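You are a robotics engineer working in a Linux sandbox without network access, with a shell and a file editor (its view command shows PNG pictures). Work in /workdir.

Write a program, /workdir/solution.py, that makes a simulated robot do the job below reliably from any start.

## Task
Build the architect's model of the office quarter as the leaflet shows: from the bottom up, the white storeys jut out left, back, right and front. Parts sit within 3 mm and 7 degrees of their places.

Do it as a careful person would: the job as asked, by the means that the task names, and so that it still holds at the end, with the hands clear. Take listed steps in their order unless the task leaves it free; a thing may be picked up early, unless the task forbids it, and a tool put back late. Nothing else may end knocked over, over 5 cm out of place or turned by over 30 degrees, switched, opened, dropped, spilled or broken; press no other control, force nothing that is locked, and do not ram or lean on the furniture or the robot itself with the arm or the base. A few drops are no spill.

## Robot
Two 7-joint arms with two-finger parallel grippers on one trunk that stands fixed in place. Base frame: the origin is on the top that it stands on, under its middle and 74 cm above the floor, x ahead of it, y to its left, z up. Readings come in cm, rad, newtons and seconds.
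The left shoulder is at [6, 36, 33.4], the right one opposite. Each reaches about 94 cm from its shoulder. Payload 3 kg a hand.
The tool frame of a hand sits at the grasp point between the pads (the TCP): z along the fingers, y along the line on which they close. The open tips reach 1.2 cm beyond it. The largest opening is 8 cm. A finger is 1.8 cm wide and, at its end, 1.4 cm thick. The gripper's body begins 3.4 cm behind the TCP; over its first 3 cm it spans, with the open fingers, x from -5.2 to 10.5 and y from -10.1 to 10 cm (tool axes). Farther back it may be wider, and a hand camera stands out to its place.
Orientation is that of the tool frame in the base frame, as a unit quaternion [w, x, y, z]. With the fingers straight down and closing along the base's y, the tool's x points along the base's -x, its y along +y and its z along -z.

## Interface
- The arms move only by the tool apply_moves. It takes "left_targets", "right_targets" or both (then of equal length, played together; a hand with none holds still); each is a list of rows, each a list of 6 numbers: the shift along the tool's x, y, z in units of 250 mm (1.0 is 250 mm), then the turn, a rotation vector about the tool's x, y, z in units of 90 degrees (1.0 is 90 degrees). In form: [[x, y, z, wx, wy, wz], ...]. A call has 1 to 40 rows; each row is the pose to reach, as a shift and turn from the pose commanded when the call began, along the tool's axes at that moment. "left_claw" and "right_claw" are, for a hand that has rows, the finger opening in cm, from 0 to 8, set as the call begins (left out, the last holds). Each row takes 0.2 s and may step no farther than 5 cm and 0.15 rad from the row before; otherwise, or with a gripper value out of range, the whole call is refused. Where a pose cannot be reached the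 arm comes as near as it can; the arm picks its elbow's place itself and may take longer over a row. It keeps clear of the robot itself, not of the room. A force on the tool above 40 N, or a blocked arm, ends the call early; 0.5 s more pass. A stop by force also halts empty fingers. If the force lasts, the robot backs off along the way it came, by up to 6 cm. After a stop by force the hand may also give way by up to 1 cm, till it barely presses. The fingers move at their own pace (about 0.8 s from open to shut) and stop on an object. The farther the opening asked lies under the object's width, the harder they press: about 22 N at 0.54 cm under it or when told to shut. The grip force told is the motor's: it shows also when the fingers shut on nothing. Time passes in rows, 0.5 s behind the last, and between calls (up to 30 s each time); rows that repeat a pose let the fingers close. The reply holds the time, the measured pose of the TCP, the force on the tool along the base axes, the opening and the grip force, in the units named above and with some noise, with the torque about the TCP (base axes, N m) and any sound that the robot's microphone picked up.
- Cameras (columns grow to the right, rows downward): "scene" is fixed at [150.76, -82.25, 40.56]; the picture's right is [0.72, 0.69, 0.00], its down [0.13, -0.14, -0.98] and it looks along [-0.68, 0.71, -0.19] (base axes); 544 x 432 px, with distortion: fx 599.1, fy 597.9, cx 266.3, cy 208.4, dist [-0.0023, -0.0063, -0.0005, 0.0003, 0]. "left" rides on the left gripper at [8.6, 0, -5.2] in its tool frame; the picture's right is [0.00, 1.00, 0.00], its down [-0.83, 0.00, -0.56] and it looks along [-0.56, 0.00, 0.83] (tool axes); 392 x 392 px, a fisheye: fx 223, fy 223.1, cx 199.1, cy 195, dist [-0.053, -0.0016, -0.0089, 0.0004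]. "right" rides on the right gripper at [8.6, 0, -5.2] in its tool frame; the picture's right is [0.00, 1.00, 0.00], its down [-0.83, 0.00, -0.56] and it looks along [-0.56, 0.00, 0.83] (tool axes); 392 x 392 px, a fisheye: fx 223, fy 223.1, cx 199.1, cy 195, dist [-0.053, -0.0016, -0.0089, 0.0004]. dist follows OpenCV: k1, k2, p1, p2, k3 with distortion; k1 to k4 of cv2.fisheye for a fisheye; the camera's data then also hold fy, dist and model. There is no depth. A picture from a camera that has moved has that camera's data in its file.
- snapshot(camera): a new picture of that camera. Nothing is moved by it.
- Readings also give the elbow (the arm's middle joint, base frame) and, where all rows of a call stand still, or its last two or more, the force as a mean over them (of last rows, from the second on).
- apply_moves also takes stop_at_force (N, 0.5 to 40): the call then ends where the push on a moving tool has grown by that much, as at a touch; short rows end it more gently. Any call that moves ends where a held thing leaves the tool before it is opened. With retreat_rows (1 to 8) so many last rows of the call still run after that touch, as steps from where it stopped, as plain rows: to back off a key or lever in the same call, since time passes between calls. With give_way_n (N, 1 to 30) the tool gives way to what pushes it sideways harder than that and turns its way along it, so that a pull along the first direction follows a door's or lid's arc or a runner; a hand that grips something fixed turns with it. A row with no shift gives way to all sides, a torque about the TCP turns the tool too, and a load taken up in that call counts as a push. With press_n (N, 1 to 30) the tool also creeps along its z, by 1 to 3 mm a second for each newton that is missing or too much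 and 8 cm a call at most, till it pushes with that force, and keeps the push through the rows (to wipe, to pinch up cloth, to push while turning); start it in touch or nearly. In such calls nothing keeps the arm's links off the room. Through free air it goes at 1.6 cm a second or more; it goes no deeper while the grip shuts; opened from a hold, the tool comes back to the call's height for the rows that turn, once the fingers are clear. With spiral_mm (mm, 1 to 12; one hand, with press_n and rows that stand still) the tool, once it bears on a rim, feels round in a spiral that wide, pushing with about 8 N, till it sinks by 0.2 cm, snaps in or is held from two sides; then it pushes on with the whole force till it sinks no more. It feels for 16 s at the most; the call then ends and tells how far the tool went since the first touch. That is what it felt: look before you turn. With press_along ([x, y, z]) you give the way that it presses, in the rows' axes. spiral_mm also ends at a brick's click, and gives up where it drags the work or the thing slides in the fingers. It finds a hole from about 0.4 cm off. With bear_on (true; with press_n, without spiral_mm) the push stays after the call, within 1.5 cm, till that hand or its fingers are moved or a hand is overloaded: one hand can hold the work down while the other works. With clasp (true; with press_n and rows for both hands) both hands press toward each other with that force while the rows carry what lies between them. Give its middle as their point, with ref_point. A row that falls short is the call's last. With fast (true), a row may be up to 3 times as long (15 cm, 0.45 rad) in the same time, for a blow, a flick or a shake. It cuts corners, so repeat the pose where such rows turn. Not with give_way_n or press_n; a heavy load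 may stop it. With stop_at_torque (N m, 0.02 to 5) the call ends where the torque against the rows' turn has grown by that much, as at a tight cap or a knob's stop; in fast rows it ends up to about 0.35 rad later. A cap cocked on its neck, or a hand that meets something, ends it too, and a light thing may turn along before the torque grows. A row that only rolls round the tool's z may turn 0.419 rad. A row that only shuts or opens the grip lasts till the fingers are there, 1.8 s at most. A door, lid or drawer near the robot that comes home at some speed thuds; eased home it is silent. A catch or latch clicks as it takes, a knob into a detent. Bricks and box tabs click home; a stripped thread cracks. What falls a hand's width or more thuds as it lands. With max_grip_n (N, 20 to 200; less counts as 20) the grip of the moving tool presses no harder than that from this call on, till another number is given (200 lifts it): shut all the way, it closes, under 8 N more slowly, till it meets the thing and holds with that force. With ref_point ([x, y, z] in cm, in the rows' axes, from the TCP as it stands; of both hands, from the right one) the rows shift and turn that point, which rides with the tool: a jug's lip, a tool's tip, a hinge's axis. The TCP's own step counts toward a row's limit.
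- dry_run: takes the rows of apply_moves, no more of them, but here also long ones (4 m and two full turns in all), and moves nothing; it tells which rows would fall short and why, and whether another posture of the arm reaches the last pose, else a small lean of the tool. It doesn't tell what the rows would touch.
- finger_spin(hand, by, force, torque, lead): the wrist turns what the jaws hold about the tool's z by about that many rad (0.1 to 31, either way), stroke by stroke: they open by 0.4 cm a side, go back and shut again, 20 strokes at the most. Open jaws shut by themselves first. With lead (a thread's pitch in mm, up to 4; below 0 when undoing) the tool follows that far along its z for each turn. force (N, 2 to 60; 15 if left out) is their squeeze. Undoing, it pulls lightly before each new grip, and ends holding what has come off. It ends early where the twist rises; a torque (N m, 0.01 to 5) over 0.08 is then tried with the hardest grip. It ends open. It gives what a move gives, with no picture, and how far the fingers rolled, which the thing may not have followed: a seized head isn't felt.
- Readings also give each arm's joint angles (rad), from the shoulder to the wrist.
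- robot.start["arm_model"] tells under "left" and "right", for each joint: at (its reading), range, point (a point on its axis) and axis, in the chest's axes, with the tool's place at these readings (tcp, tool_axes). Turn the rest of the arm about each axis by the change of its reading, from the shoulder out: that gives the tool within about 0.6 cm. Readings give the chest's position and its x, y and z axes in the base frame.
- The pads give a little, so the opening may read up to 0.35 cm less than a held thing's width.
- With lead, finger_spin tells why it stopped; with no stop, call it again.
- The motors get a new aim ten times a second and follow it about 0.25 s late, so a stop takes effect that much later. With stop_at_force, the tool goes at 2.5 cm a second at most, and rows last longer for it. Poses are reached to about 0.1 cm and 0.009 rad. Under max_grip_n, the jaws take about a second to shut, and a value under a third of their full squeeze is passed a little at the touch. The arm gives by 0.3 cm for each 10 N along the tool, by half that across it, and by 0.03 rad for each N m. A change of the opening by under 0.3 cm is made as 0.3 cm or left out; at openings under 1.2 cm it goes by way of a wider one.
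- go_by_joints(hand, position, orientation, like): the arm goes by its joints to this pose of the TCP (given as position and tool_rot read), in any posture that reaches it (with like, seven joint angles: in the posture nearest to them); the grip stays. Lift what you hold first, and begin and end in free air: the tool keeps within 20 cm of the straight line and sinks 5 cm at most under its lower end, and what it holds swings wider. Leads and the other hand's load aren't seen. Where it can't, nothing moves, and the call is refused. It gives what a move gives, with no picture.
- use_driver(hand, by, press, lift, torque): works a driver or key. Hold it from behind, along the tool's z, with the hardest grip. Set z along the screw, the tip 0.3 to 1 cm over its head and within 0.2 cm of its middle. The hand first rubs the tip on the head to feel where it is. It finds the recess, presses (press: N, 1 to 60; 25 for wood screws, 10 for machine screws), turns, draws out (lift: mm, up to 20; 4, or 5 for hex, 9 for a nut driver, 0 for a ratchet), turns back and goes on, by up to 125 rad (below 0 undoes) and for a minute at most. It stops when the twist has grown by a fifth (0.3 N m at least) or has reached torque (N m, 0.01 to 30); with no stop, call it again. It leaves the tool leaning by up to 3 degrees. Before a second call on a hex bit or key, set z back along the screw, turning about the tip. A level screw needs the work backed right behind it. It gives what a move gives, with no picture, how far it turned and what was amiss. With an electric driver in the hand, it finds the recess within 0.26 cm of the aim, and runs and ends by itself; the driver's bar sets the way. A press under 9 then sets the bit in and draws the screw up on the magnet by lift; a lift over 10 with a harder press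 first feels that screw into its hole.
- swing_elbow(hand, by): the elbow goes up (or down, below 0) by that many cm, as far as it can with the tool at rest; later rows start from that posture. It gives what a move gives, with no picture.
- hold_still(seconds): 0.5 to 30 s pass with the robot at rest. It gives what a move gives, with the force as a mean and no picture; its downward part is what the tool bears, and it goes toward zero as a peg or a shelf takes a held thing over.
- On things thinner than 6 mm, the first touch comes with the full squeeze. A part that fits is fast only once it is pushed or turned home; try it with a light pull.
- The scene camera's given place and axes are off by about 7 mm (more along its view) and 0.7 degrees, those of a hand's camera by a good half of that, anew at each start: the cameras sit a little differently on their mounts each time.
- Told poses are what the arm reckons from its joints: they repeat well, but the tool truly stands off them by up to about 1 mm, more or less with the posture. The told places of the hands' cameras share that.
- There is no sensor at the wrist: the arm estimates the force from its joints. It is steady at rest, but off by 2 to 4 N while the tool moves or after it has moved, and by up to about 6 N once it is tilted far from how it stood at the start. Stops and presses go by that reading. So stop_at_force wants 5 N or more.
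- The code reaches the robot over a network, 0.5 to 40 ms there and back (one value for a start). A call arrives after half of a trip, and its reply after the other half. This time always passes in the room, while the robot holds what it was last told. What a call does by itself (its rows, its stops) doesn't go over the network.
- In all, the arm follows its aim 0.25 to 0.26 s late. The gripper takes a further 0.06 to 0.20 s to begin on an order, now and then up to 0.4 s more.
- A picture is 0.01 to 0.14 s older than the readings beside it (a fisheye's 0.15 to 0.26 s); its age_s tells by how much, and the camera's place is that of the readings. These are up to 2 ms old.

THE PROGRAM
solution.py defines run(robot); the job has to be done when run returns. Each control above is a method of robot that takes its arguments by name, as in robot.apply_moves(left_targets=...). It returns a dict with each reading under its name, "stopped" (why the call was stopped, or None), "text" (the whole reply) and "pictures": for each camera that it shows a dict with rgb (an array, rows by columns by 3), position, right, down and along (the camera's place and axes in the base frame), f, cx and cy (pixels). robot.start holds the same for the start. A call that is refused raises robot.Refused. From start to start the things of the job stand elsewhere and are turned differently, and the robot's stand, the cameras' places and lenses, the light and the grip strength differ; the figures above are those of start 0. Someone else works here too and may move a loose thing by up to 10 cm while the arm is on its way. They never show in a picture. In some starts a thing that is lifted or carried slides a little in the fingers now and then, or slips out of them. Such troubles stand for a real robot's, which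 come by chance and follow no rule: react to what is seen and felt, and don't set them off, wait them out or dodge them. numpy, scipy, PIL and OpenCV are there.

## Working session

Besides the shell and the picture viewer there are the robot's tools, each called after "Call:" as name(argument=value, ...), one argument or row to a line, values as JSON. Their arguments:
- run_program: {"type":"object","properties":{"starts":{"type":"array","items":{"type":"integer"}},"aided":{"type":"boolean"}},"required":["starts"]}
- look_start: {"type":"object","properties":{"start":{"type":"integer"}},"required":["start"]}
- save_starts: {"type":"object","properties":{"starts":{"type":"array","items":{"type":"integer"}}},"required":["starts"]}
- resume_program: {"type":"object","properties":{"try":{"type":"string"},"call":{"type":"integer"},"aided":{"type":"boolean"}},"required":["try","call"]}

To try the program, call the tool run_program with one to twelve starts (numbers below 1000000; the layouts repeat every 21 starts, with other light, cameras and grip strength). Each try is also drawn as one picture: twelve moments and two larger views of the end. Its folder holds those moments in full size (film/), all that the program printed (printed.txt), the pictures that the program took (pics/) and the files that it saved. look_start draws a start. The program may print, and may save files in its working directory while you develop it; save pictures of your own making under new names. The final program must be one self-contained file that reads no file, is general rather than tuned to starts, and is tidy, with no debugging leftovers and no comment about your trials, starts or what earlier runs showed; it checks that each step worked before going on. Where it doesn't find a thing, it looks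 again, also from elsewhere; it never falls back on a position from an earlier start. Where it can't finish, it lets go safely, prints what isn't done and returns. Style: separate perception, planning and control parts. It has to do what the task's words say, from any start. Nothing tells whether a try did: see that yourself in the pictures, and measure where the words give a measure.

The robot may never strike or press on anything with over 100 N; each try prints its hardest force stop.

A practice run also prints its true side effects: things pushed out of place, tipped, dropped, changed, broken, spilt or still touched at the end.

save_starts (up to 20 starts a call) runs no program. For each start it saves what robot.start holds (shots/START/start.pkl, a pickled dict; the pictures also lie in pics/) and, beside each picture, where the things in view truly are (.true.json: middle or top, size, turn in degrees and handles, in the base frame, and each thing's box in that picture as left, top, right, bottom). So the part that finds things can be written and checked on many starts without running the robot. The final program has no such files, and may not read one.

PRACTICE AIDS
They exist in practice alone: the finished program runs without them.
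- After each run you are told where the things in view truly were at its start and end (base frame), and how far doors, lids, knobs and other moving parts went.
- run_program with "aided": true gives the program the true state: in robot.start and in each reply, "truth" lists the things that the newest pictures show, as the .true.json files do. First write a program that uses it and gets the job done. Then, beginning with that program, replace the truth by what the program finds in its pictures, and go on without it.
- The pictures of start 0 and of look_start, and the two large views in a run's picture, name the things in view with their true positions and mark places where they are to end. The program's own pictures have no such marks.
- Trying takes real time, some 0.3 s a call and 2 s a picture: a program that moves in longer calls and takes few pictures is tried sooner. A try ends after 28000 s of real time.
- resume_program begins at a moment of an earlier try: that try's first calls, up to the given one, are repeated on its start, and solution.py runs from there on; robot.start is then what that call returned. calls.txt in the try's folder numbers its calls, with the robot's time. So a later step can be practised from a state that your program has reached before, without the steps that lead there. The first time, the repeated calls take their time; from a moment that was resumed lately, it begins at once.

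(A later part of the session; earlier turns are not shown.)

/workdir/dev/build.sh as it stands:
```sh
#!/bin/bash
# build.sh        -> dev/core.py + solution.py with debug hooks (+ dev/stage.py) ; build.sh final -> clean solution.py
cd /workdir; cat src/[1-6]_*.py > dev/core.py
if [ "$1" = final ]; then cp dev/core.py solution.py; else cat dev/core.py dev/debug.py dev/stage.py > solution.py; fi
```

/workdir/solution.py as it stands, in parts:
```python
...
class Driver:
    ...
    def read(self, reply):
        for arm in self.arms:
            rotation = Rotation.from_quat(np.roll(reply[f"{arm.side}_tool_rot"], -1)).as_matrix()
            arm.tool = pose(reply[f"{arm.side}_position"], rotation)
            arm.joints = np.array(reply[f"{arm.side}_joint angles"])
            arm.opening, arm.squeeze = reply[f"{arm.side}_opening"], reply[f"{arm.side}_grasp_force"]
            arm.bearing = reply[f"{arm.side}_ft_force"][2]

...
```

```bash
cd /workdir; bash dev/build.sh final; cp solution.py dev/solution_v24.py; wc solution.py; awk 'length>120' solution.py | wc -l; python -m pyflakes solution.py 2>&1 | head; grep -n -i "debug\|trial\|truth\|start[0-9]\|pickle\|open(\|earlier\|practice" solution.py | head -20; sed -n 1,40p solution.py
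python - <<'E'
import ast,re,collections
s=open('/workdir/solution.py').read(); t=ast.parse(s)
names=[]
for n in ast.walk(t):
    if isinstance(n,(ast.FunctionDef,ast.ClassDef)): names.append(n.name)
for n in t.body:
    if isinstance(n,ast.Assign):
        for x in ast.walk(n):
            if isinstance(x,ast.Name) and isinstance(x.ctx,ast.Store): names.append(x.id)
    if isinstance(n,(ast.Import,ast.ImportFrom)):
        names+= [(a.asname or a.name) for a in n.names]
print([n for n in set(names) if len(re.findall(r'\b'+re.escape(n)+r'\b',s))<2])
E
```

```text
  3232  19098 166571 solution.py
0
python3.13: No module named pyflakes
"""Builds the architect's model of the office quarter with two arms.

Lengths are in cm, poses are 4x4 matrices in the robot's base frame. The file has six parts:
geometry, the kit (shapes and the leaflet's steps), perception, planning, control and the job.
"""
import contextlib
import itertools
from collections import Counter, namedtuple
from functools import cached_property, lru_cache, partial

import cv2
import numpy as np
from scipy.spatial import ConvexHull
from scipy.spatial.distance import cdist
from scipy.spatial.transform import Rotation

# ======================================================================================
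# Geometry
# ======================================================================================

EX, EY, EZ = np.eye(3)


def unit(v):
    v = np.asarray(v, float)
    return v / (np.linalg.norm(v, axis=-1, keepdims=True) + 1e-12)


def turn(axis, degrees):
    return Rotation.from_rotvec(unit(axis) * np.radians(degrees)).as_matrix()


def pose(position=(0, 0, 0), rotation=np.eye(3)):
    result = np.eye(4)
    result[:3, :3], result[:3, 3] = rotation, position
    return result


def inverse(frame):
    return pose(-frame[:3, :3].T @ frame[:3, 3], frame[:3, :3].T)
[]
```

Call:
run_program(
  starts=[1062,1063,1064,1065,1066,1067,1068,1069,1070,1071,1072,1073],
)

```text
start 1062: the program ran to its end; ended at 1132 s after 561 calls; force stops 0; side effects: none; picture: runs/030_start1062/film.png
truly, at the start (base frame, cm): site plinth middle [48.5, 10.9, 2.2], turned 90.0 degrees; lobby block middle [64.9, -11.3, 2.4], turned 118.0 degrees; jutting storey middle [65.0, -20.3, 2.5], turned 90.0 degrees; jutting storey middle [57.0, -20.4, 2.5], turned -90.0 degrees; jutting storey middle [56.5, -9.0, 2.5], turned 90.0 degrees; jutting storey middle [48.7, -20.3, 2.5], turned 93.0 degrees; roof garden middle [48.2, -9.1, 2.1], turned 82.0 degrees; tower top middle [36.2, -15.8, 1.9], turned 141.0 degrees; spire middle [57.5, 35.2, 3.7], turned 148.0 degrees; wing floor middle [69.5, 41.2, 2.2], turned 80.0 degrees; wing floor middle [60.1, 45.4, 2.3], turned 178.0 degrees; solar roof middle [47.1, 36.8, 1.7], turned 135.0 degrees; round hall middle [68.8, 8.6, 2.4], turned -180.0 degrees; dome middle [56.0, 30.4, 2.4], turned 90.0 degrees; footbridge middle [39.8, 45.4, 2.6], turned 22.0 degrees; model tree middle [61.3, 5.0, 2.2], turned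 -99.0 degrees
truly, at the end (base frame, cm): site plinth middle [48.5, 10.9, 2.2], turned 90.0 degrees; lobby block middle [45.1, 4.9, 4.2], turned 90.0 degrees; jutting storey middle [45.0, 6.2, 11.3], turned 90.0 degrees; jutting storey middle [45.1, 3.6, 6.5], turned -90.0 degrees; jutting storey middle [43.8, 4.9, 8.9], turned -180.0 degrees; jutting storey middle [46.3, 4.9, 13.6], turned 0.0 degrees; roof garden middle [45.1, 4.9, 15.6], turned 90.0 degrees; tower top middle [45.1, 4.8, 17.3], turned -180.0 degrees; spire middle [45.2, 4.8, 20.4], turned 97.0 degrees; wing floor middle [42.6, 17.7, 6.1], turned -90.0 degrees; wing floor middle [42.5, 17.7, 4.1], turned 90.0 degrees; solar roof middle [42.6, 17.7, 7.5], turned 90.0 degrees; round hall middle [54.0, 18.7, 4.2], turned 150.0 degrees; dome middle [54.1, 18.7, 6.4], turned 45.0 degrees; footbridge middle [53.5, 10.9, 3.3], turned -90.0 degrees; model tree middle [55.9, 5.1, 4.1], turned 0.0 degrees
solar roof: the solar roof slipped out of the fingers.
tree 1: it leans in its hole.
tree 2: the tree slipped out of the fingers.
lobby block: the lobby block slipped out of the fingers.
The model is built.

start 1063: the program ran to its end; ended at 1007 s after 491 calls; force stops 0; side effects: none; picture: runs/030_start1063/film.png
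truly, at the start (base frame, cm): site plinth middle [49.0, 12.8, 2.2], turned 90.0 degrees; lobby block middle [66.5, -4.9, 2.4], turned -66.0 degrees; jutting storey middle [65.5, -18.4, 2.5], turned 90.0 degrees; jutting storey middle [57.5, -18.5, 2.5], turned -90.0 degrees; jutting storey middle [57.0, -7.1, 2.5], turned 90.0 degrees; jutting storey middle [49.2, -18.4, 2.5], turned 93.0 degrees; roof garden middle [48.7, -7.2, 2.1], turned 82.0 degrees; tower top middle [37.8, -14.5, 2.1], turned 13.0 degrees; spire middle [62.7, 11.2, 3.7], turned 165.0 degrees; wing floor middle [70.6, 42.5, 2.0], turned 77.0 degrees; wing floor middle [57.3, 43.3, 2.3], turned 86.0 degrees; solar roof middle [50.1, 46.9, 1.7], turned -102.0 degrees; round hall middle [52.4, 29.6, 2.4], turned -144.0 degrees; dome middle [48.9, 37.2, 2.4], turned 83.0 degrees; footbridge middle [37.2, 39.2, 2.2], turned -35.0 degrees; model tree middle [68.7, 1.5, 2.0], turned -6.0 degrees
truly, at the end (base frame, cm): site plinth middle [49.0, 12.8, 2.2], turned 90.0 degrees; lobby block middle [45.6, 6.8, 4.2], turned -90.0 degrees; jutting storey middle [45.6, 8.2, 11.3], turned 90.0 degrees; jutting storey middle [45.6, 5.5, 6.5], turned -90.0 degrees; jutting storey middle [44.2, 6.8, 8.9], turned -180.0 degrees; jutting storey middle [46.9, 6.8, 13.6], turned 0.0 degrees; roof garden middle [45.5, 6.8, 15.6], turned 0.0 degrees; tower top middle [45.6, 6.8, 17.3], turned 0.0 degrees; spire middle [45.5, 6.8, 20.4], turned -143.0 degrees; wing floor middle [43.1, 19.6, 6.1], turned -90.0 degrees; wing floor middle [43.1, 19.6, 4.1], turned -90.0 degrees; solar roof middle [43.1, 19.6, 7.5], turned 90.0 degrees; round hall middle [54.5, 20.6, 4.2], turned -82.0 degrees; dome middle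 [54.5, 20.5, 6.4], turned 62.0 degrees; footbridge middle [54.1, 12.8, 3.3], turned -90.0 degrees; model tree middle [56.4, 7.0, 4.1], turned 54.0 degrees
The model is built.

start 1064: the program ran to its end; ended at 1258 s after 595 calls; force stops 0; side effects: none; picture: runs/030_start1064/film.png
truly, at the start (base frame, cm): site plinth middle [48.9, 12.0, 2.2], turned 90.0 degrees; lobby block middle [65.3, -8.0, 2.4], turned 95.0 degrees; jutting storey middle [65.6, -19.2, 2.5], turned 90.0 degrees; jutting storey middle [57.6, -19.3, 2.5], turned -90.0 degrees; jutting storey middle [57.0, -7.9, 2.5], turned 90.0 degrees; jutting storey middle [47.3, -22.5, 2.5], turned -67.0 degrees; roof garden middle [48.7, -8.0, 2.1], turned 82.0 degrees; tower top middle [36.3, -20.4, 1.8], turned -5.0 degrees; spire middle [73.3, 23.1, 0.7], turned 90.0 degrees; wing floor middle [68.2, 46.8, 2.3], turned -145.0 degrees; wing floor middle [57.1, 42.5, 2.3], turned 86.0 degrees; solar roof middle [47.2, 44.2, 1.7], turned -45.0 degrees; round hall middle [50.1, 28.6, 2.4], turned -20.0 degrees; dome middle [57.3, 28.5, 2.4], turned 178.0 degrees; footbridge middle [39.7, 39.4, 2.6], turned -93.0 degrees; model tree middle [68.2, 0.5, 2.0], turned 33.0 degrees
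truly, at the end (base frame, cm): site plinth middle [49.0, 12.1, 2.2], turned 91.0 degrees; lobby block middle [45.6, 6.0, 4.2], turned -179.0 degrees; jutting storey middle [45.6, 7.4, 11.3], turned 91.0 degrees; jutting storey middle [46.9, 6.1, 13.6], turned 1.0 degrees; jutting storey middle [44.3, 6.1, 8.9], turned -179.0 degrees; jutting storey middle [45.6, 4.8, 6.5], turned -89.0 degrees; roof garden middle [45.6, 6.1, 15.6], turned 91.0 degrees; tower top middle [45.6, 6.1, 17.3], turned 1.0 degrees; spire middle [45.6, 6.1, 20.4], turned 99.0 degrees; wing floor middle [42.9, 18.8, 4.1], turned 91.0 degrees; wing floor middle [43.0, 18.8, 6.1], turned -89.0 degrees; solar roof middle [43.0, 18.7, 7.5], turned -89.0 degrees; round hall middle [54.4, 19.9, 4.2], turned 93.0 degrees; dome middle [54.4, 19.9, 6.4], turned 121.0 degrees; footbridge middle [54.0, 12.1, 3.3], turned 90.0 degrees; model tree middle [56.4, 6.3, 4.1], turned 0.0 degrees
tree 2: it leans in its hole.
tree 2: it leans in its hole.
spire: the spire is not where it was.
The model is built.

start 1065: the program ran to its end; ended at 1038 s after 515 calls; force stops 0; side effects: none; picture: runs/030_start1065/film.png
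truly, at the start (base frame, cm): site plinth middle [51.4, 9.2, 2.2], turned -91.0 degrees; lobby block middle [67.4, -9.2, 2.4], turned 103.0 degrees; jutting storey middle [67.1, -20.2, 2.5], turned 93.0 degrees; jutting storey middle [59.2, -20.8, 2.5], turned -87.0 degrees; jutting storey middle [58.0, -9.4, 2.5], turned 93.0 degrees; jutting storey middle [50.9, -21.2, 2.5], turned 96.0 degrees; roof garden middle [49.7, -10.0, 2.1], turned 85.0 degrees; tower top middle [39.5, -16.9, 2.1], turned -18.0 degrees; spire middle [74.1, 21.7, 0.7], turned 92.0 degrees; wing floor middle [66.8, 41.8, 2.3], turned -47.0 degrees; wing floor middle [55.2, 40.9, 2.3], turned 89.0 degrees; solar roof middle [49.0, 43.9, 1.7], turned 92.0 degrees; round hall middle [66.8, 30.8, 2.4], turned -7.0 degrees; dome middle [51.5, 27.1, 2.4], turned -84.0 degrees; footbridge middle [41.4, 44.3, 2.6], turned 103.0 degrees; model tree middle [68.2, -2.5, 2.1], turned 166.0 degrees
truly, at the end (base frame, cm): site plinth middle [51.5, 9.2, 2.2], turned -91.0 degrees; lobby block middle [55.1, 15.2, 4.2], turned 179.0 degrees; jutting storey middle [53.9, 15.2, 13.6], turned 179.0 degrees; jutting storey middle [55.1, 13.9, 11.3], turned -91.0 degrees; jutting storey middle [55.1, 16.5, 6.5], turned 89.0 degrees; jutting storey middle [56.5, 15.2, 8.9], turned -1.0 degrees; roof garden middle [55.1, 15.2, 15.6], turned 179.0 degrees; tower top middle [55.2, 15.2, 17.3], turned -1.0 degrees; spire middle [55.2, 15.2, 20.4], turned 152.0 degrees; wing floor middle [57.3, 2.3, 4.1], turned -91.0 degrees; wing floor middle [57.3, 2.3, 6.1], turned 89.0 degrees; solar roof middle [57.3, 2.4, 7.5], turned -91.0 degrees; round hall middle [45.9, 1.5, 4.2], turned -26.0 degrees; dome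 middle [45.9, 1.6, 6.4], turned 161.0 degrees; footbridge middle [46.5, 9.4, 3.3], turned 89.0 degrees; model tree middle [44.2, 15.2, 4.1], turned -137.0 degrees
upper wing floor: the tree is not where it was.
tree 4: it leans in its hole.
tree 4: it leans in its hole.
The model is built.

start 1066: the program ran to its end; ended at 1175 s after 559 calls; force stops 0; side effects: none; picture: runs/030_start1066/film.png
truly, at the start (base frame, cm): site plinth middle [48.3, 15.4, 2.2], turned 90.0 degrees; lobby block middle [69.4, 2.4, 2.2], turned -89.0 degrees; jutting storey middle [66.3, -14.7, 2.5], turned -23.0 degrees; jutting storey middle [56.8, -15.9, 2.5], turned -90.0 degrees; jutting storey middle [56.3, -4.5, 2.5], turned 90.0 degrees; jutting storey middle [48.5, -15.8, 2.5], turned 93.0 degrees; roof garden middle [48.0, -4.6, 2.1], turned 82.0 degrees; tower top middle [39.9, -22.3, 1.9], turned 114.0 degrees; spire middle [60.1, 13.2, 2.1], turned -107.0 degrees; wing floor middle [67.0, 49.9, 2.3], turned -14.0 degrees; wing floor middle [56.7, 45.9, 2.3], turned 86.0 degrees; solar roof middle [48.4, 45.9, 1.7], turned 95.0 degrees; round hall middle [64.4, 34.9, 2.4], turned 90.0 degrees; dome middle [49.6, 35.7, 2.4], turned -79.0 degrees; footbridge middle [42.7, 38.0, 2.6], turned 96.0 degrees; model tree middle [62.3, 4.1, 2.3], turned -134.0 degrees
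truly, at the end (base frame, cm): site plinth middle [48.4, 15.4, 2.2], turned 90.0 degrees; lobby block middle [44.9, 9.4, 4.2], turned 0.0 degrees; jutting storey middle [44.9, 8.2, 6.5], turned -90.0 degrees; jutting storey middle [46.2, 9.4, 13.6], turned 0.0 degrees; jutting storey middle [43.6, 9.5, 8.9], turned 180.0 degrees; jutting storey middle [44.9, 10.8, 11.3], turned 90.0 degrees; roof garden middle [44.9, 9.4, 15.6], turned 90.0 degrees; tower top middle [44.9, 9.4, 17.3], turned 0.0 degrees; spire middle [44.9, 9.4, 20.4], turned -180.0 degrees; wing floor middle [42.4, 22.2, 6.1], turned -90.0 degrees; wing floor middle [42.4, 22.2, 4.1], turned -90.0 degrees; solar roof middle [42.4, 22.2, 7.5], turned -90.0 degrees; round hall middle [53.9, 23.1, 4.2], turned 4.0 degrees; dome middle [53.9, 23.1, 6.4], turned -100.0 degrees; footbridge middle [53.4, 15.4, 3.3], turned 90.0 degrees; model tree middle [55.7, 9.6, 4.1], turned 179.0 degrees
lower wing floor: the wing floor is not where it was.
tree 3: the tree is not where it was.
tree 4: it leans in its hole.
The model is built.

start 1067: the program ran to its end; ended at 1669 s after 776 calls; force stops 0; side effects: none; picture: runs/030_start1067/film.png
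truly, at the start (base frame, cm): site plinth middle [49.0, 12.8, 2.2], turned 90.0 degrees; lobby block middle [65.0, -9.4, 2.4], turned 159.0 degrees; jutting storey middle [65.5, -18.4, 2.5], turned 90.0 degrees; jutting storey middle [57.8, -18.8, 2.5], turned 95.0 degrees; jutting storey middle [57.0, -7.1, 2.5], turned 90.0 degrees; jutting storey middle [49.2, -18.4, 2.5], turned 93.0 degrees; roof garden middle [47.9, -8.1, 2.1], turned -64.0 degrees; tower top middle [36.0, -19.8, 1.7], turned -66.0 degrees; spire middle [48.1, 29.7, 3.7], turned 38.0 degrees; wing floor middle [65.5, 43.3, 2.3], turned 93.0 degrees; wing floor middle [57.3, 43.3, 2.3], turned 86.0 degrees; solar roof middle [49.0, 43.3, 1.7], turned 95.0 degrees; round hall middle [70.2, 32.0, 2.2], turned -81.0 degrees; dome middle [59.3, 32.9, 2.4], turned 139.0 degrees; footbridge middle [39.1, 33.1, 2.6], turned -120.0 degrees; model tree middle [68.2, -0.8, 2.1], turned -16.0 degrees
truly, at the end (base frame, cm): site plinth middle [49.0, 12.8, 2.2], turned 90.0 degrees; lobby block middle [45.6, 6.8, 4.2], turned -180.0 degrees; jutting storey middle [46.9, 6.8, 13.6], turned 0.0 degrees; jutting storey middle [45.6, 8.1, 11.3], turned 92.0 degrees; jutting storey middle [44.3, 6.8, 8.9], turned -178.0 degrees; jutting storey middle [45.6, 5.6, 6.5], turned -89.0 degrees; roof garden middle [45.6, 6.8, 15.6], turned -90.0 degrees; tower top middle [45.7, 6.8, 17.3], turned -90.0 degrees; spire middle [45.7, 6.8, 20.4], turned 85.0 degrees; wing floor middle [43.1, 19.6, 6.1], turned 90.0 degrees; wing floor middle [43.1, 19.6, 4.1], turned -90.0 degrees; solar roof middle [43.1, 19.6, 7.5], turned -90.0 degrees; round hall middle [54.6, 20.6, 4.2], turned -95.0 degrees; dome middle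 [54.6, 20.6, 6.4], turned 129.0 degrees; footbridge middle [54.0, 12.8, 3.3], turned 91.0 degrees; model tree middle [52.4, 2.8, 4.1], turned 15.0 degrees
dome: the dome slipped out of the fingers.
tree 2: the tree is not where it was.
tree 3: the storey is not where it was.
lobby block: the lobby block is not where it was.
lobby block: the lobby block slipped out of the fingers.
storey jutting front: it does not sit right.
storey jutting front: the storey jutting front would not go home.
While recovering: the storey did not stay where it was put.
The model is built.

start 1068: the program ran to its end; ended at 1166 s after 595 calls; force stops 0; side effects: none; picture: runs/030_start1068/film.png
truly, at the start (base frame, cm): site plinth middle [49.0, 12.8, 2.2], turned 90.0 degrees; lobby block middle [68.0, -6.2, 2.4], turned 141.0 degrees; jutting storey middle [67.3, -19.9, 2.5], turned -174.0 degrees; jutting storey middle [57.5, -18.5, 2.5], turned -90.0 degrees; jutting storey middle [57.0, -7.1, 2.5], turned 90.0 degrees; jutting storey middle [49.2, -18.4, 2.5], turned 93.0 degrees; roof garden middle [48.7, -7.2, 2.1], turned 82.0 degrees; tower top middle [40.3, -21.2, 2.1], turned -77.0 degrees; spire middle [69.4, 10.7, 3.7], turned -131.0 degrees; wing floor middle [69.4, 49.6, 2.2], turned -122.0 degrees; wing floor middle [57.3, 43.3, 2.3], turned 86.0 degrees; solar roof middle [49.4, 41.4, 1.7], turned 116.0 degrees; round hall middle [65.0, 32.3, 2.4], turned 90.0 degrees; dome middle [49.3, 30.0, 2.4], turned -50.0 degrees; footbridge middle [41.6, 40.0, 2.6], turned -78.0 degrees; model tree middle [70.5, 6.6, 2.5], turned 174.0 degrees
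truly, at the end (base frame, cm): site plinth middle [49.0, 12.9, 2.2], turned 90.0 degrees; lobby block middle [45.5, 6.9, 4.2], turned 180.0 degrees; jutting storey middle [45.6, 5.6, 6.5], turned -90.0 degrees; jutting storey middle [46.8, 6.9, 13.6], turned 0.0 degrees; jutting storey middle [44.2, 6.9, 8.9], turned 180.0 degrees; jutting storey middle [45.5, 8.2, 11.3], turned 90.0 degrees; roof garden middle [45.6, 6.9, 15.6], turned 90.0 degrees; tower top middle [45.6, 6.9, 17.3], turned 1.0 degrees; spire middle [45.6, 6.9, 20.4], turned -138.0 degrees; wing floor middle [43.1, 19.6, 6.1], turned -90.0 degrees; wing floor middle [43.0, 19.6, 4.1], turned -90.0 degrees; solar roof middle [43.1, 19.6, 7.5], turned 90.0 degrees; round hall middle [54.5, 20.6, 4.2], turned 54.0 degrees; dome middle [54.5, 20.6, 6.4], turned 47.0 degrees; footbridge middle [54.0, 12.9, 3.3], turned -90.0 degrees; model tree middle [48.6, 19.9, 4.1], turned -1.0 degrees
solar roof: the hand met something on its way to the solar roof.
tree 1: it leans in its hole.
tree 4: it does not sit right.
The model is built.

start 1069: the program ran to its end; ended at 1012 s after 508 calls; force stops 0; side effects: none; picture: runs/030_start1069/film.png
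truly, at the start (base frame, cm): site plinth middle [49.0, 12.8, 2.2], turned 90.0 degrees; lobby block middle [68.0, -4.9, 2.4], turned 155.0 degrees; jutting storey middle [65.5, -18.4, 2.5], turned 90.0 degrees; jutting storey middle [57.5, -18.5, 2.5], turned -90.0 degrees; jutting storey middle [57.0, -7.1, 2.5], turned 90.0 degrees; jutting storey middle [49.2, -18.4, 2.5], turned 93.0 degrees; roof garden middle [48.7, -7.2, 2.1], turned 82.0 degrees; tower top middle [36.1, -3.6, 1.7], turned 175.0 degrees; spire middle [68.3, 11.5, 3.7], turned -86.0 degrees; wing floor middle [67.8, 39.5, 2.3], turned -59.0 degrees; wing floor middle [54.8, 47.5, 2.3], turned 104.0 degrees; solar roof middle [47.4, 50.9, 1.5], turned -79.0 degrees; round hall middle [70.2, 27.0, 2.2], turned -131.0 degrees; dome middle [56.5, 32.3, 2.4], turned 90.0 degrees; footbridge middle [38.0, 40.3, 2.2], turned -165.0 degrees; model tree middle [69.2, 3.4, 2.0], turned -69.0 degrees
truly, at the end (base frame, cm): site plinth middle [49.0, 12.8, 2.2], turned 90.0 degrees; lobby block middle [45.5, 6.8, 4.2], turned 180.0 degrees; jutting storey middle [45.6, 8.2, 11.3], turned 90.0 degrees; jutting storey middle [45.6, 5.5, 6.5], turned -90.0 degrees; jutting storey middle [44.3, 6.9, 8.9], turned -179.0 degrees; jutting storey middle [46.9, 6.8, 13.6], turned 0.0 degrees; roof garden middle [45.6, 6.8, 15.6], turned 90.0 degrees; tower top middle [45.6, 6.8, 17.3], turned 90.0 degrees; spire middle [45.6, 6.8, 20.4], turned -121.0 degrees; wing floor middle [43.1, 19.6, 4.1], turned -90.0 degrees; wing floor middle [43.0, 19.6, 6.1], turned 90.0 degrees; solar roof middle [43.0, 19.6, 7.5], turned 90.0 degrees; round hall middle [54.6, 20.6, 4.2], turned -148.0 degrees; dome middle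 [54.6, 20.6, 6.4], turned 77.0 degrees; footbridge middle [54.0, 12.8, 3.3], turned 90.0 degrees; model tree middle [52.4, 2.8, 4.1], turned -91.0 degrees
The model is built.

start 1070: the program ran to its end; ended at 942 s after 476 calls; force stops 0; side effects: none; picture: runs/030_start1070/film.png
truly, at the start (base frame, cm): site plinth middle [49.2, 9.1, 2.2], turned 89.0 degrees; lobby block middle [69.7, -9.9, 2.3], turned 20.0 degrees; jutting storey middle [65.0, -22.5, 2.5], turned 89.0 degrees; jutting storey middle [57.0, -22.4, 2.5], turned -91.0 degrees; jutting storey middle [56.7, -7.7, 2.5], turned -177.0 degrees; jutting storey middle [48.7, -22.1, 2.5], turned 92.0 degrees; roof garden middle [48.4, -10.9, 2.1], turned 81.0 degrees; tower top middle [38.6, -20.2, 2.1], turned 174.0 degrees; spire middle [62.5, 20.5, 3.7], turned 88.0 degrees; wing floor middle [66.8, 44.4, 2.3], turned -50.0 degrees; wing floor middle [58.2, 39.4, 2.3], turned 85.0 degrees; solar roof middle [49.9, 39.6, 1.7], turned 94.0 degrees; round hall middle [65.7, 28.2, 2.4], turned 89.0 degrees; dome middle [54.4, 26.0, 2.4], turned -122.0 degrees; footbridge middle [38.2, 31.9, 2.2], turned -126.0 degrees; model tree middle [57.4, -29.1, 2.5], turned 126.0 degrees
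truly, at the end (base frame, cm): site plinth middle [49.2, 9.0, 2.2], turned 89.0 degrees; lobby block middle [45.6, 3.1, 4.2], turned 89.0 degrees; jutting storey middle [45.7, 4.5, 11.3], turned 88.0 degrees; jutting storey middle [45.6, 1.8, 6.5], turned -91.0 degrees; jutting storey middle [47.0, 3.1, 13.6], turned -1.0 degrees; jutting storey middle [44.4, 3.2, 8.9], turned 179.0 degrees; roof garden middle [45.7, 3.2, 15.6], turned 88.0 degrees; tower top middle [45.7, 3.1, 17.3], turned -92.0 degrees; spire middle [45.7, 3.2, 20.4], turned 62.0 degrees; wing floor middle [43.4, 16.0, 6.1], turned -91.0 degrees; wing floor middle [43.4, 15.9, 4.1], turned -91.0 degrees; solar roof middle [43.5, 16.0, 7.5], turned -91.0 degrees; round hall middle [54.9, 16.7, 4.2], turned 63.0 degrees; dome middle [55.0, 16.7, 6.4], turned -50.0 degrees; footbridge middle [54.2, 8.9, 3.3], turned 89.0 degrees; model tree middle [49.0, 16.1, 4.1], turned -147.0 degrees
The model is built.

start 1071: the program ran to its end; ended at 1093 s after 540 calls; force stops 0; side effects: none; picture: runs/030_start1071/film.png
truly, at the start (base frame, cm): site plinth middle [49.0, 12.8, 2.2], turned 90.0 degrees; lobby block middle [65.9, -5.8, 2.4], turned 25.0 degrees; jutting storey middle [65.5, -18.4, 2.5], turned 90.0 degrees; jutting storey middle [57.3, -16.1, 2.5], turned -7.0 degrees; jutting storey middle [57.0, -7.1, 2.5], turned 90.0 degrees; jutting storey middle [49.2, -18.4, 2.5], turned 93.0 degrees; roof garden middle [48.7, -7.2, 2.1], turned 82.0 degrees; tower top middle [36.8, -15.0, 1.9], turned -68.0 degrees; spire middle [69.9, 3.8, 2.8], turned -36.0 degrees; wing floor middle [67.2, 45.2, 2.3], turned -16.0 degrees; wing floor middle [57.0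, 47.2, 2.3], turned 115.0 degrees; solar roof middle [49.0, 43.3, 1.7], turned 95.0 degrees; round hall middle [65.8, 33.5, 2.4], turned 160.0 degrees; dome middle [57.1, 30.5, 2.4], turned 161.0 degrees; footbridge middle [42.2, 39.7, 2.6], turned 76.0 degrees; model tree middle [55.5, -24.6, 2.5], turned -163.0 degrees
truly, at the end (base frame, cm): site plinth middle [49.1, 12.8, 2.2], turned 90.0 degrees; lobby block middle [45.6, 6.8, 4.2], turned 90.0 degrees; jutting storey middle [46.9, 6.8, 13.6], turned 0.0 degrees; jutting storey middle [45.7, 5.5, 6.5], turned -90.0 degrees; jutting storey middle [45.6, 8.2, 11.3], turned 90.0 degrees; jutting storey middle [44.4, 6.8, 8.9], turned -180.0 degrees; roof garden middle [45.7, 6.8, 15.6], turned 0.0 degrees; tower top middle [45.7, 6.8, 17.3], turned 0.0 degrees; spire middle [45.7, 6.8, 20.4], turned -41.0 degrees; wing floor middle [43.2, 19.5, 6.1], turned -90.0 degrees; wing floor middle [43.2, 19.6, 4.1], turned 90.0 degrees; solar roof middle [43.2, 19.5, 7.5], turned -90.0 degrees; round hall middle [54.6, 20.5, 4.2], turned 153.0 degrees; dome middle [54.6, 20.5, 6.4], turned 128.0 degrees; footbridge middle [54.1, 12.8, 3.3], turned -90.0 degrees; model tree middle [48.7, 19.7, 4.1], turned -13.0 degrees
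tower top: the tower top slipped out of the fingers.
The model is built.

start 1072: the program ran to its end; ended at 1128 s after 539 calls; force stops 0; side effects: none; picture: runs/030_start1072/film.png
truly, at the start (base frame, cm): site plinth middle [49.0, 12.8, 2.2], turned 90.0 degrees; lobby block middle [64.4, -4.2, 2.4], turned 91.0 degrees; jutting storey middle [67.1, -18.4, 2.5], turned -136.0 degrees; jutting storey middle [57.5, -18.5, 2.5], turned -90.0 degrees; jutting storey middle [57.0, -7.1, 2.5], turned 90.0 degrees; jutting storey middle [48.7, -16.5, 2.5], turned -158.0 degrees; roof garden middle [47.0, -8.3, 2.1], turned -107.0 degrees; tower top middle [33.6, -15.7, 1.2], turned 158.0 degrees; spire middle [60.9, 4.8, 3.7], turned 81.0 degrees; wing floor middle [65.7, 45.8, 2.3], turned -99.0 degrees; wing floor middle [57.3, 43.3, 2.3], turned 86.0 degrees; solar roof middle [48.1, 47.5, 1.7], turned 63.0 degrees; round hall middle [65.0, 32.3, 2.4], turned 90.0 degrees; dome middle [70.9, 10.3, 2.1], turned -72.0 degrees; footbridge middle [40.9, 31.6, 2.6], turned 33.0 degrees; model tree middle [61.6, 8.5, 2.1], turned 133.0 degrees
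truly, at the end (base frame, cm): site plinth middle [49.0, 12.8, 2.2], turned 90.0 degrees; lobby block middle [45.6, 6.8, 4.2], turned 90.0 degrees; jutting storey middle [45.6, 5.6, 6.5], turned -90.0 degrees; jutting storey middle [46.9, 6.9, 13.6], turned 0.0 degrees; jutting storey middle [44.3, 6.8, 8.9], turned -180.0 degrees; jutting storey middle [45.5, 8.2, 11.3], turned 90.0 degrees; roof garden middle [45.6, 6.8, 15.6], turned -90.0 degrees; tower top middle [45.6, 6.8, 17.3], turned 180.0 degrees; spire middle [45.6, 6.9, 20.4], turned -48.0 degrees; wing floor middle [43.1, 19.6, 6.1], turned 90.0 degrees; wing floor middle [43.1, 19.6, 4.1], turned -90.0 degrees; solar roof middle [43.1, 19.6, 7.5], turned -90.0 degrees; round hall middle [54.6, 20.6, 4.2], turned 81.0 degrees; dome middle [54.6, 20.6, 6.4], turned -121.0 degrees; footbridge middle [54.1, 12.8, 3.3], turned -90.0 degrees; model tree middle [56.4, 7.0, 4.1], turned 0.0 degrees
The model is built.

start 1073: the program ran to its end; ended at 1318 s after 645 calls; force stops 0; side effects: none; picture: runs/030_start1073/film.png
truly, at the start (base frame, cm): site plinth middle [48.7, 13.2, 2.2], turned 91.0 degrees; lobby block middle [65.4, -6.5, 2.4], turned 96.0 degrees; jutting storey middle [65.8, -17.7, 2.5], turned 91.0 degrees; jutting storey middle [57.8, -17.9, 2.5], turned -89.0 degrees; jutting storey middle [57.1, -6.5, 2.5], turned 91.0 degrees; jutting storey middle [49.5, -18.0, 2.5], turned 94.0 degrees; roof garden middle [48.8, -6.8, 2.1], turned 83.0 degrees; tower top middle [40.2, -9.1, 2.1], turned 62.0 degrees; spire middle [60.8, 15.9, 3.7], turned -178.0 degrees; wing floor middle [69.0, 50.8, 2.1], turned 84.0 degrees; wing floor middle [56.4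, 43.9, 2.3], turned 87.0 degrees; solar roof middle [48.1, 43.7, 1.7], turned 96.0 degrees; round hall middle [68.1, 34.1, 2.4], turned -91.0 degrees; dome middle [54.3, 30.3, 2.4], turned -38.0 degrees; footbridge middle [38.8, 40.2, 2.6], turned 128.0 degrees; model tree middle [62.2, 2.8, 2.3], turned -77.0 degrees
truly, at the end (base frame, cm): site plinth middle [48.7, 13.2, 2.2], turned 91.0 degrees; lobby block middle [45.3, 7.2, 4.2], turned -179.0 degrees; jutting storey middle [46.6, 7.1, 13.6], turned 1.0 degrees; jutting storey middle [45.4, 5.9, 6.5], turned -89.0 degrees; jutting storey middle [44.0, 7.1, 8.9], turned -179.0 degrees; jutting storey middle [45.3, 8.4, 11.3], turned 91.0 degrees; roof garden middle [45.3, 7.1, 15.6], turned 1.0 degrees; tower top middle [45.3, 7.1, 17.3], turned 91.0 degrees; spire middle [45.3, 7.1, 20.4], turned 156.0 degrees; wing floor middle [42.7, 19.8, 6.1], turned -89.0 degrees; wing floor middle [42.6, 19.8, 4.1], turned -89.0 degrees; solar roof middle [42.7, 19.8, 7.5], turned -89.0 degrees; round hall middle [54.1, 21.1, 4.2], turned -138.0 degrees; dome middle [54.1, 21.0, 6.4], turned 8.0 degrees; footbridge middle [53.7, 13.3, 3.3], turned 91.0 degrees; model tree middle [56.2, 7.5, 4.1], turned 28.0 degrees
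tree 3: it leans in its hole.
tree 3: it leans in its hole.
tree 4: it leans in its hole.
The model is built.
```

```bash
cd /workdir/dev; cat endcheck.py; head -c 900 end028.txt; echo; cat post.py | head -60; cat t_post.py; ls ../runs/030_start1062 | head; grep -n "STEPS = " -A28 ../src/2_kit.py
```

```text
"""Checks the true end poses (x, y, z, yaw) against the places on the plinth."""
from data import *
def check(s,txt):
    T=[]
    for item in txt.split(';'):
        *name,x,y,z,a=item.split(); T.append((' '.join(name),np.array([x,y,z],float),float(a)))
    _,c,a=T[0]; P=pose((*c[:2],BOARD_TOP),turn(EZ,a)); worst=(0,''),(0,''); used=set()
    for name,c,a in T[1:]:
        d,i=min((np.linalg.norm(transform(P@st.place,st.shape.centre)[:2]-c[:2])+abs(transform(P@st.place,st.shape.centre)[2]-c[2]),i) for i,st in enumerate(STEPS) if name in st.shape.name)
        assert i not in used; used.add(i)
        st=STEPS[i]; d=np.linalg.norm(transform(P@st.place,st.shape.centre)-c)
        per=360/st.shape.symmetry if st.shape.symmetry else None
        da=abs((a-heading((P@st.place)[:3,0])+per/2)%per-per/2) if per else 0
        worst=max(worst[0],(d,st.name)),max(worst[1],(da,st.name))
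    print(s,len(used),'parts; worst %.2f cm (%s), %.0f deg (%s)'%(*worst[0],*worst[1]))
if __name__=='__main__':
    for line in open(sys.argv[1]):
        s,txt=line.split(':'); check(s,txt)
1038: plinth 49.2 8.0 2.2 88; lobby 45.5 2.2 4.2 -92; storey 45.5 0.9 6.5 -92; storey 45.6 3.6 11.3 88; storey 44.3 2.3 8.9 178; storey 46.8 2.2 13.6 -2; garden 45.5 2.3 15.6 -2; top 45.5 2.4 17.3 178; spire 45.5 2.4 20.4 1; wing 43.5 15.0 4.1 -92; wing 43.6 15.0 6.1 -92; solar 43.5 15.0 7.5 -92; hall 55.0 15.6 4.2 62; dome 55.1 15.6 6.4 0; bridge 54.2 7.8 3.3 -92; tree 52.2 -2.1 4.1 0
1043: plinth 49.0 12.0 2.2 90; lobby 45.5 6.0 4.2 -180; storey 45.4 7.3 11.3 90; storey 46.7 6.0 13.6 0; storey 44.2 6.0 8.9 180; storey 45.5 4.7 6.5 -90; garden 45.4 6.0 15.6 90; top 45.3 6.0 17.3 -90; spire 45.3 6.0 20.4 0; wing 43.0 18.8 4.1 90; wing 43.0 18.7 6.1 -90; solar 43.0 18.7 7.5 -90; hall 54.5 19.8 4.2 0; dome 54.5 19.8 6.4 0; bridge 54.0 12.0 3.3 90; tree 52.4 2.0 4.1 0
1048: plinth 49.0 12.8 2.2 90; lobby 45.5 6.8 4.2 90; storey 45.6 8.1 11.3 90; storey 45.6 5.5 6.5 -89; storey 44.3 6.8 8.9 
"""Offline measurement of a clean run from its pics/."""
from data import *
import json
from PIL import Image
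def load_pic(f):
    p=json.load(open(f[:-4]+'.json')); p={k:(np.array(v) if isinstance(v,list) else v) for k,v in p.items()}
    p['rgb']=np.array(Image.open(f).convert('RGB')); return p
class Post:
    def __init__(s,d,plinth0):
        s.d='/workdir/runs/'+d; s.cams={'left':Camera(),'right':Camera()}
        s.files=[f for f in sorted(glob.glob(s.d+'/pics/*.png')) if not os.path.basename(f).startswith('000')]
        s.P0=pose((*plinth0[:2],BOARD_TOP),turn(EZ,plinth0[2]))
        V=[s.view(i) for i in range(32)]
        good=[]
        for v in V:
            d=s.P0[:3,3]-v.eye
            if degrees_between(d,v.frame[:3,2])<22 and np.linalg.norm(d)<32: good.append(v)
        for c in s.cams.values(): c.take_white(s.P0,good)
        s.P0=calibrate(s.P0,good,[])
        for c in s.cams.values(): c.take_white(s.P0,good)
    def view(s,i,opening=8.0):
        f=s.files[i]; p=load_pic(f); side=f[:-4].split('_')[-1]
        axes=Rotation.from_matrix(np.c_[p['right'],p['down'],p['along']]).as_matrix()
        tool=pose(p['position'],axes)@inverse(CAMERA_MOUNT)
        v=View(p,s.cams[side],tool,opening); v.pic=p; v.name=os.path.basename(f)[:-4]; return v
    def world(s,plinth,upto=len(STEPS)):
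        W=World(); W.plinth=Thing(PLINTH,pose((*plinth[:2],BOARD_TOP),turn(EZ,plinth[2])))
        for i in range(upto): W.seated[i]=Thing(STEPS[i].shape,W.place(i))
        return W
    def register(s,v,W):
        """Moves the view so that the plinth fits."""
        r=fit(PLINTH,W.plinth.frame,[v],W.solids(W.plinth),belief((0.4,0.4,0.15),(0.2,0.2,1.5)))
        ch=W.plinth.frame@inverse(r.frame); v.told=ch@v.told; v.blockers=[b.placed(ch) for b in v.blockers]
        return r
    def trees(s,V,W):
        out=[]
        for i in range(len(STEPS)):
            if STEPS[i].shape is TREE and i in W.seated:
                t=W.seated[i]; r=W.track(t,V); r=fit(TREE,r.frame,V,W.solids(t),belief((.3,.3,.1),(8,8,5)),(3,2,2))
                off=transform(inverse(W.place(i))@r.frame,TREE.anchor)-TREE.anchor
                out.append((STEPS[i].name,off,degrees_between(r.frame[:3,2],EZ),r.score,r.seen,r.frame))
        return out
from post import *
R={1018:((47.6,9.3,-3),(47.6,9.3,-3)),1019:((49,12.8,90),(48.7,12.3,88)),1020:((48.5,10.9,90),(48.6,10.9,90)),1021:((49,12.8,90),)*2,1022:((48.9,12,90),(49,12,90)),1023:((51.4,9.2,-91),)*2,1024:((48.3,15.4,90),(48.4,15.4,90)),1025:((49,12.8,90),(47.8,12.5,85)),1026:((49,12.8,90),)*2,1027:((49,12.8,90),)*2}
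if __name__=='__main__':
  for s in (map(int,sys.argv[1:]) if sys.argv[1:] else R):
    p=Post('021_start%d'%s,R[s][0]); W=p.world(R[s][1])
    n=len(p.files); V=[p.view(i) for i in range(n-9,n)]
    V=[v for v in V if v.eye[2]>12 and p.register(v,W).score>.25]
    print(s,len(V),'views')
    for name,off,tilt,sc,seen,_ in p.trees(V,W): print('   ',name,'crown off',off.round(2),'|xy| %.2f'%np.hypot(*off[:2]),'tilt %.1f score %.2f seen %.0f'%(tilt,sc,seen))
calls.txt
film
film.png
pics
printed.txt
solution.py
407:STEPS = leaflet_steps()
408-
409-# The parts by kind, from the plainest to tell apart to the hardest.
410-KIT = {shape: sum(step.shape is shape for step in STEPS)
411-       for shape in (WING, ROOF, DOME, BRIDGE, TOP, GARDEN, TREE, LOBBY, HALL, STOREY, SPIRE)}
412-
413-
```

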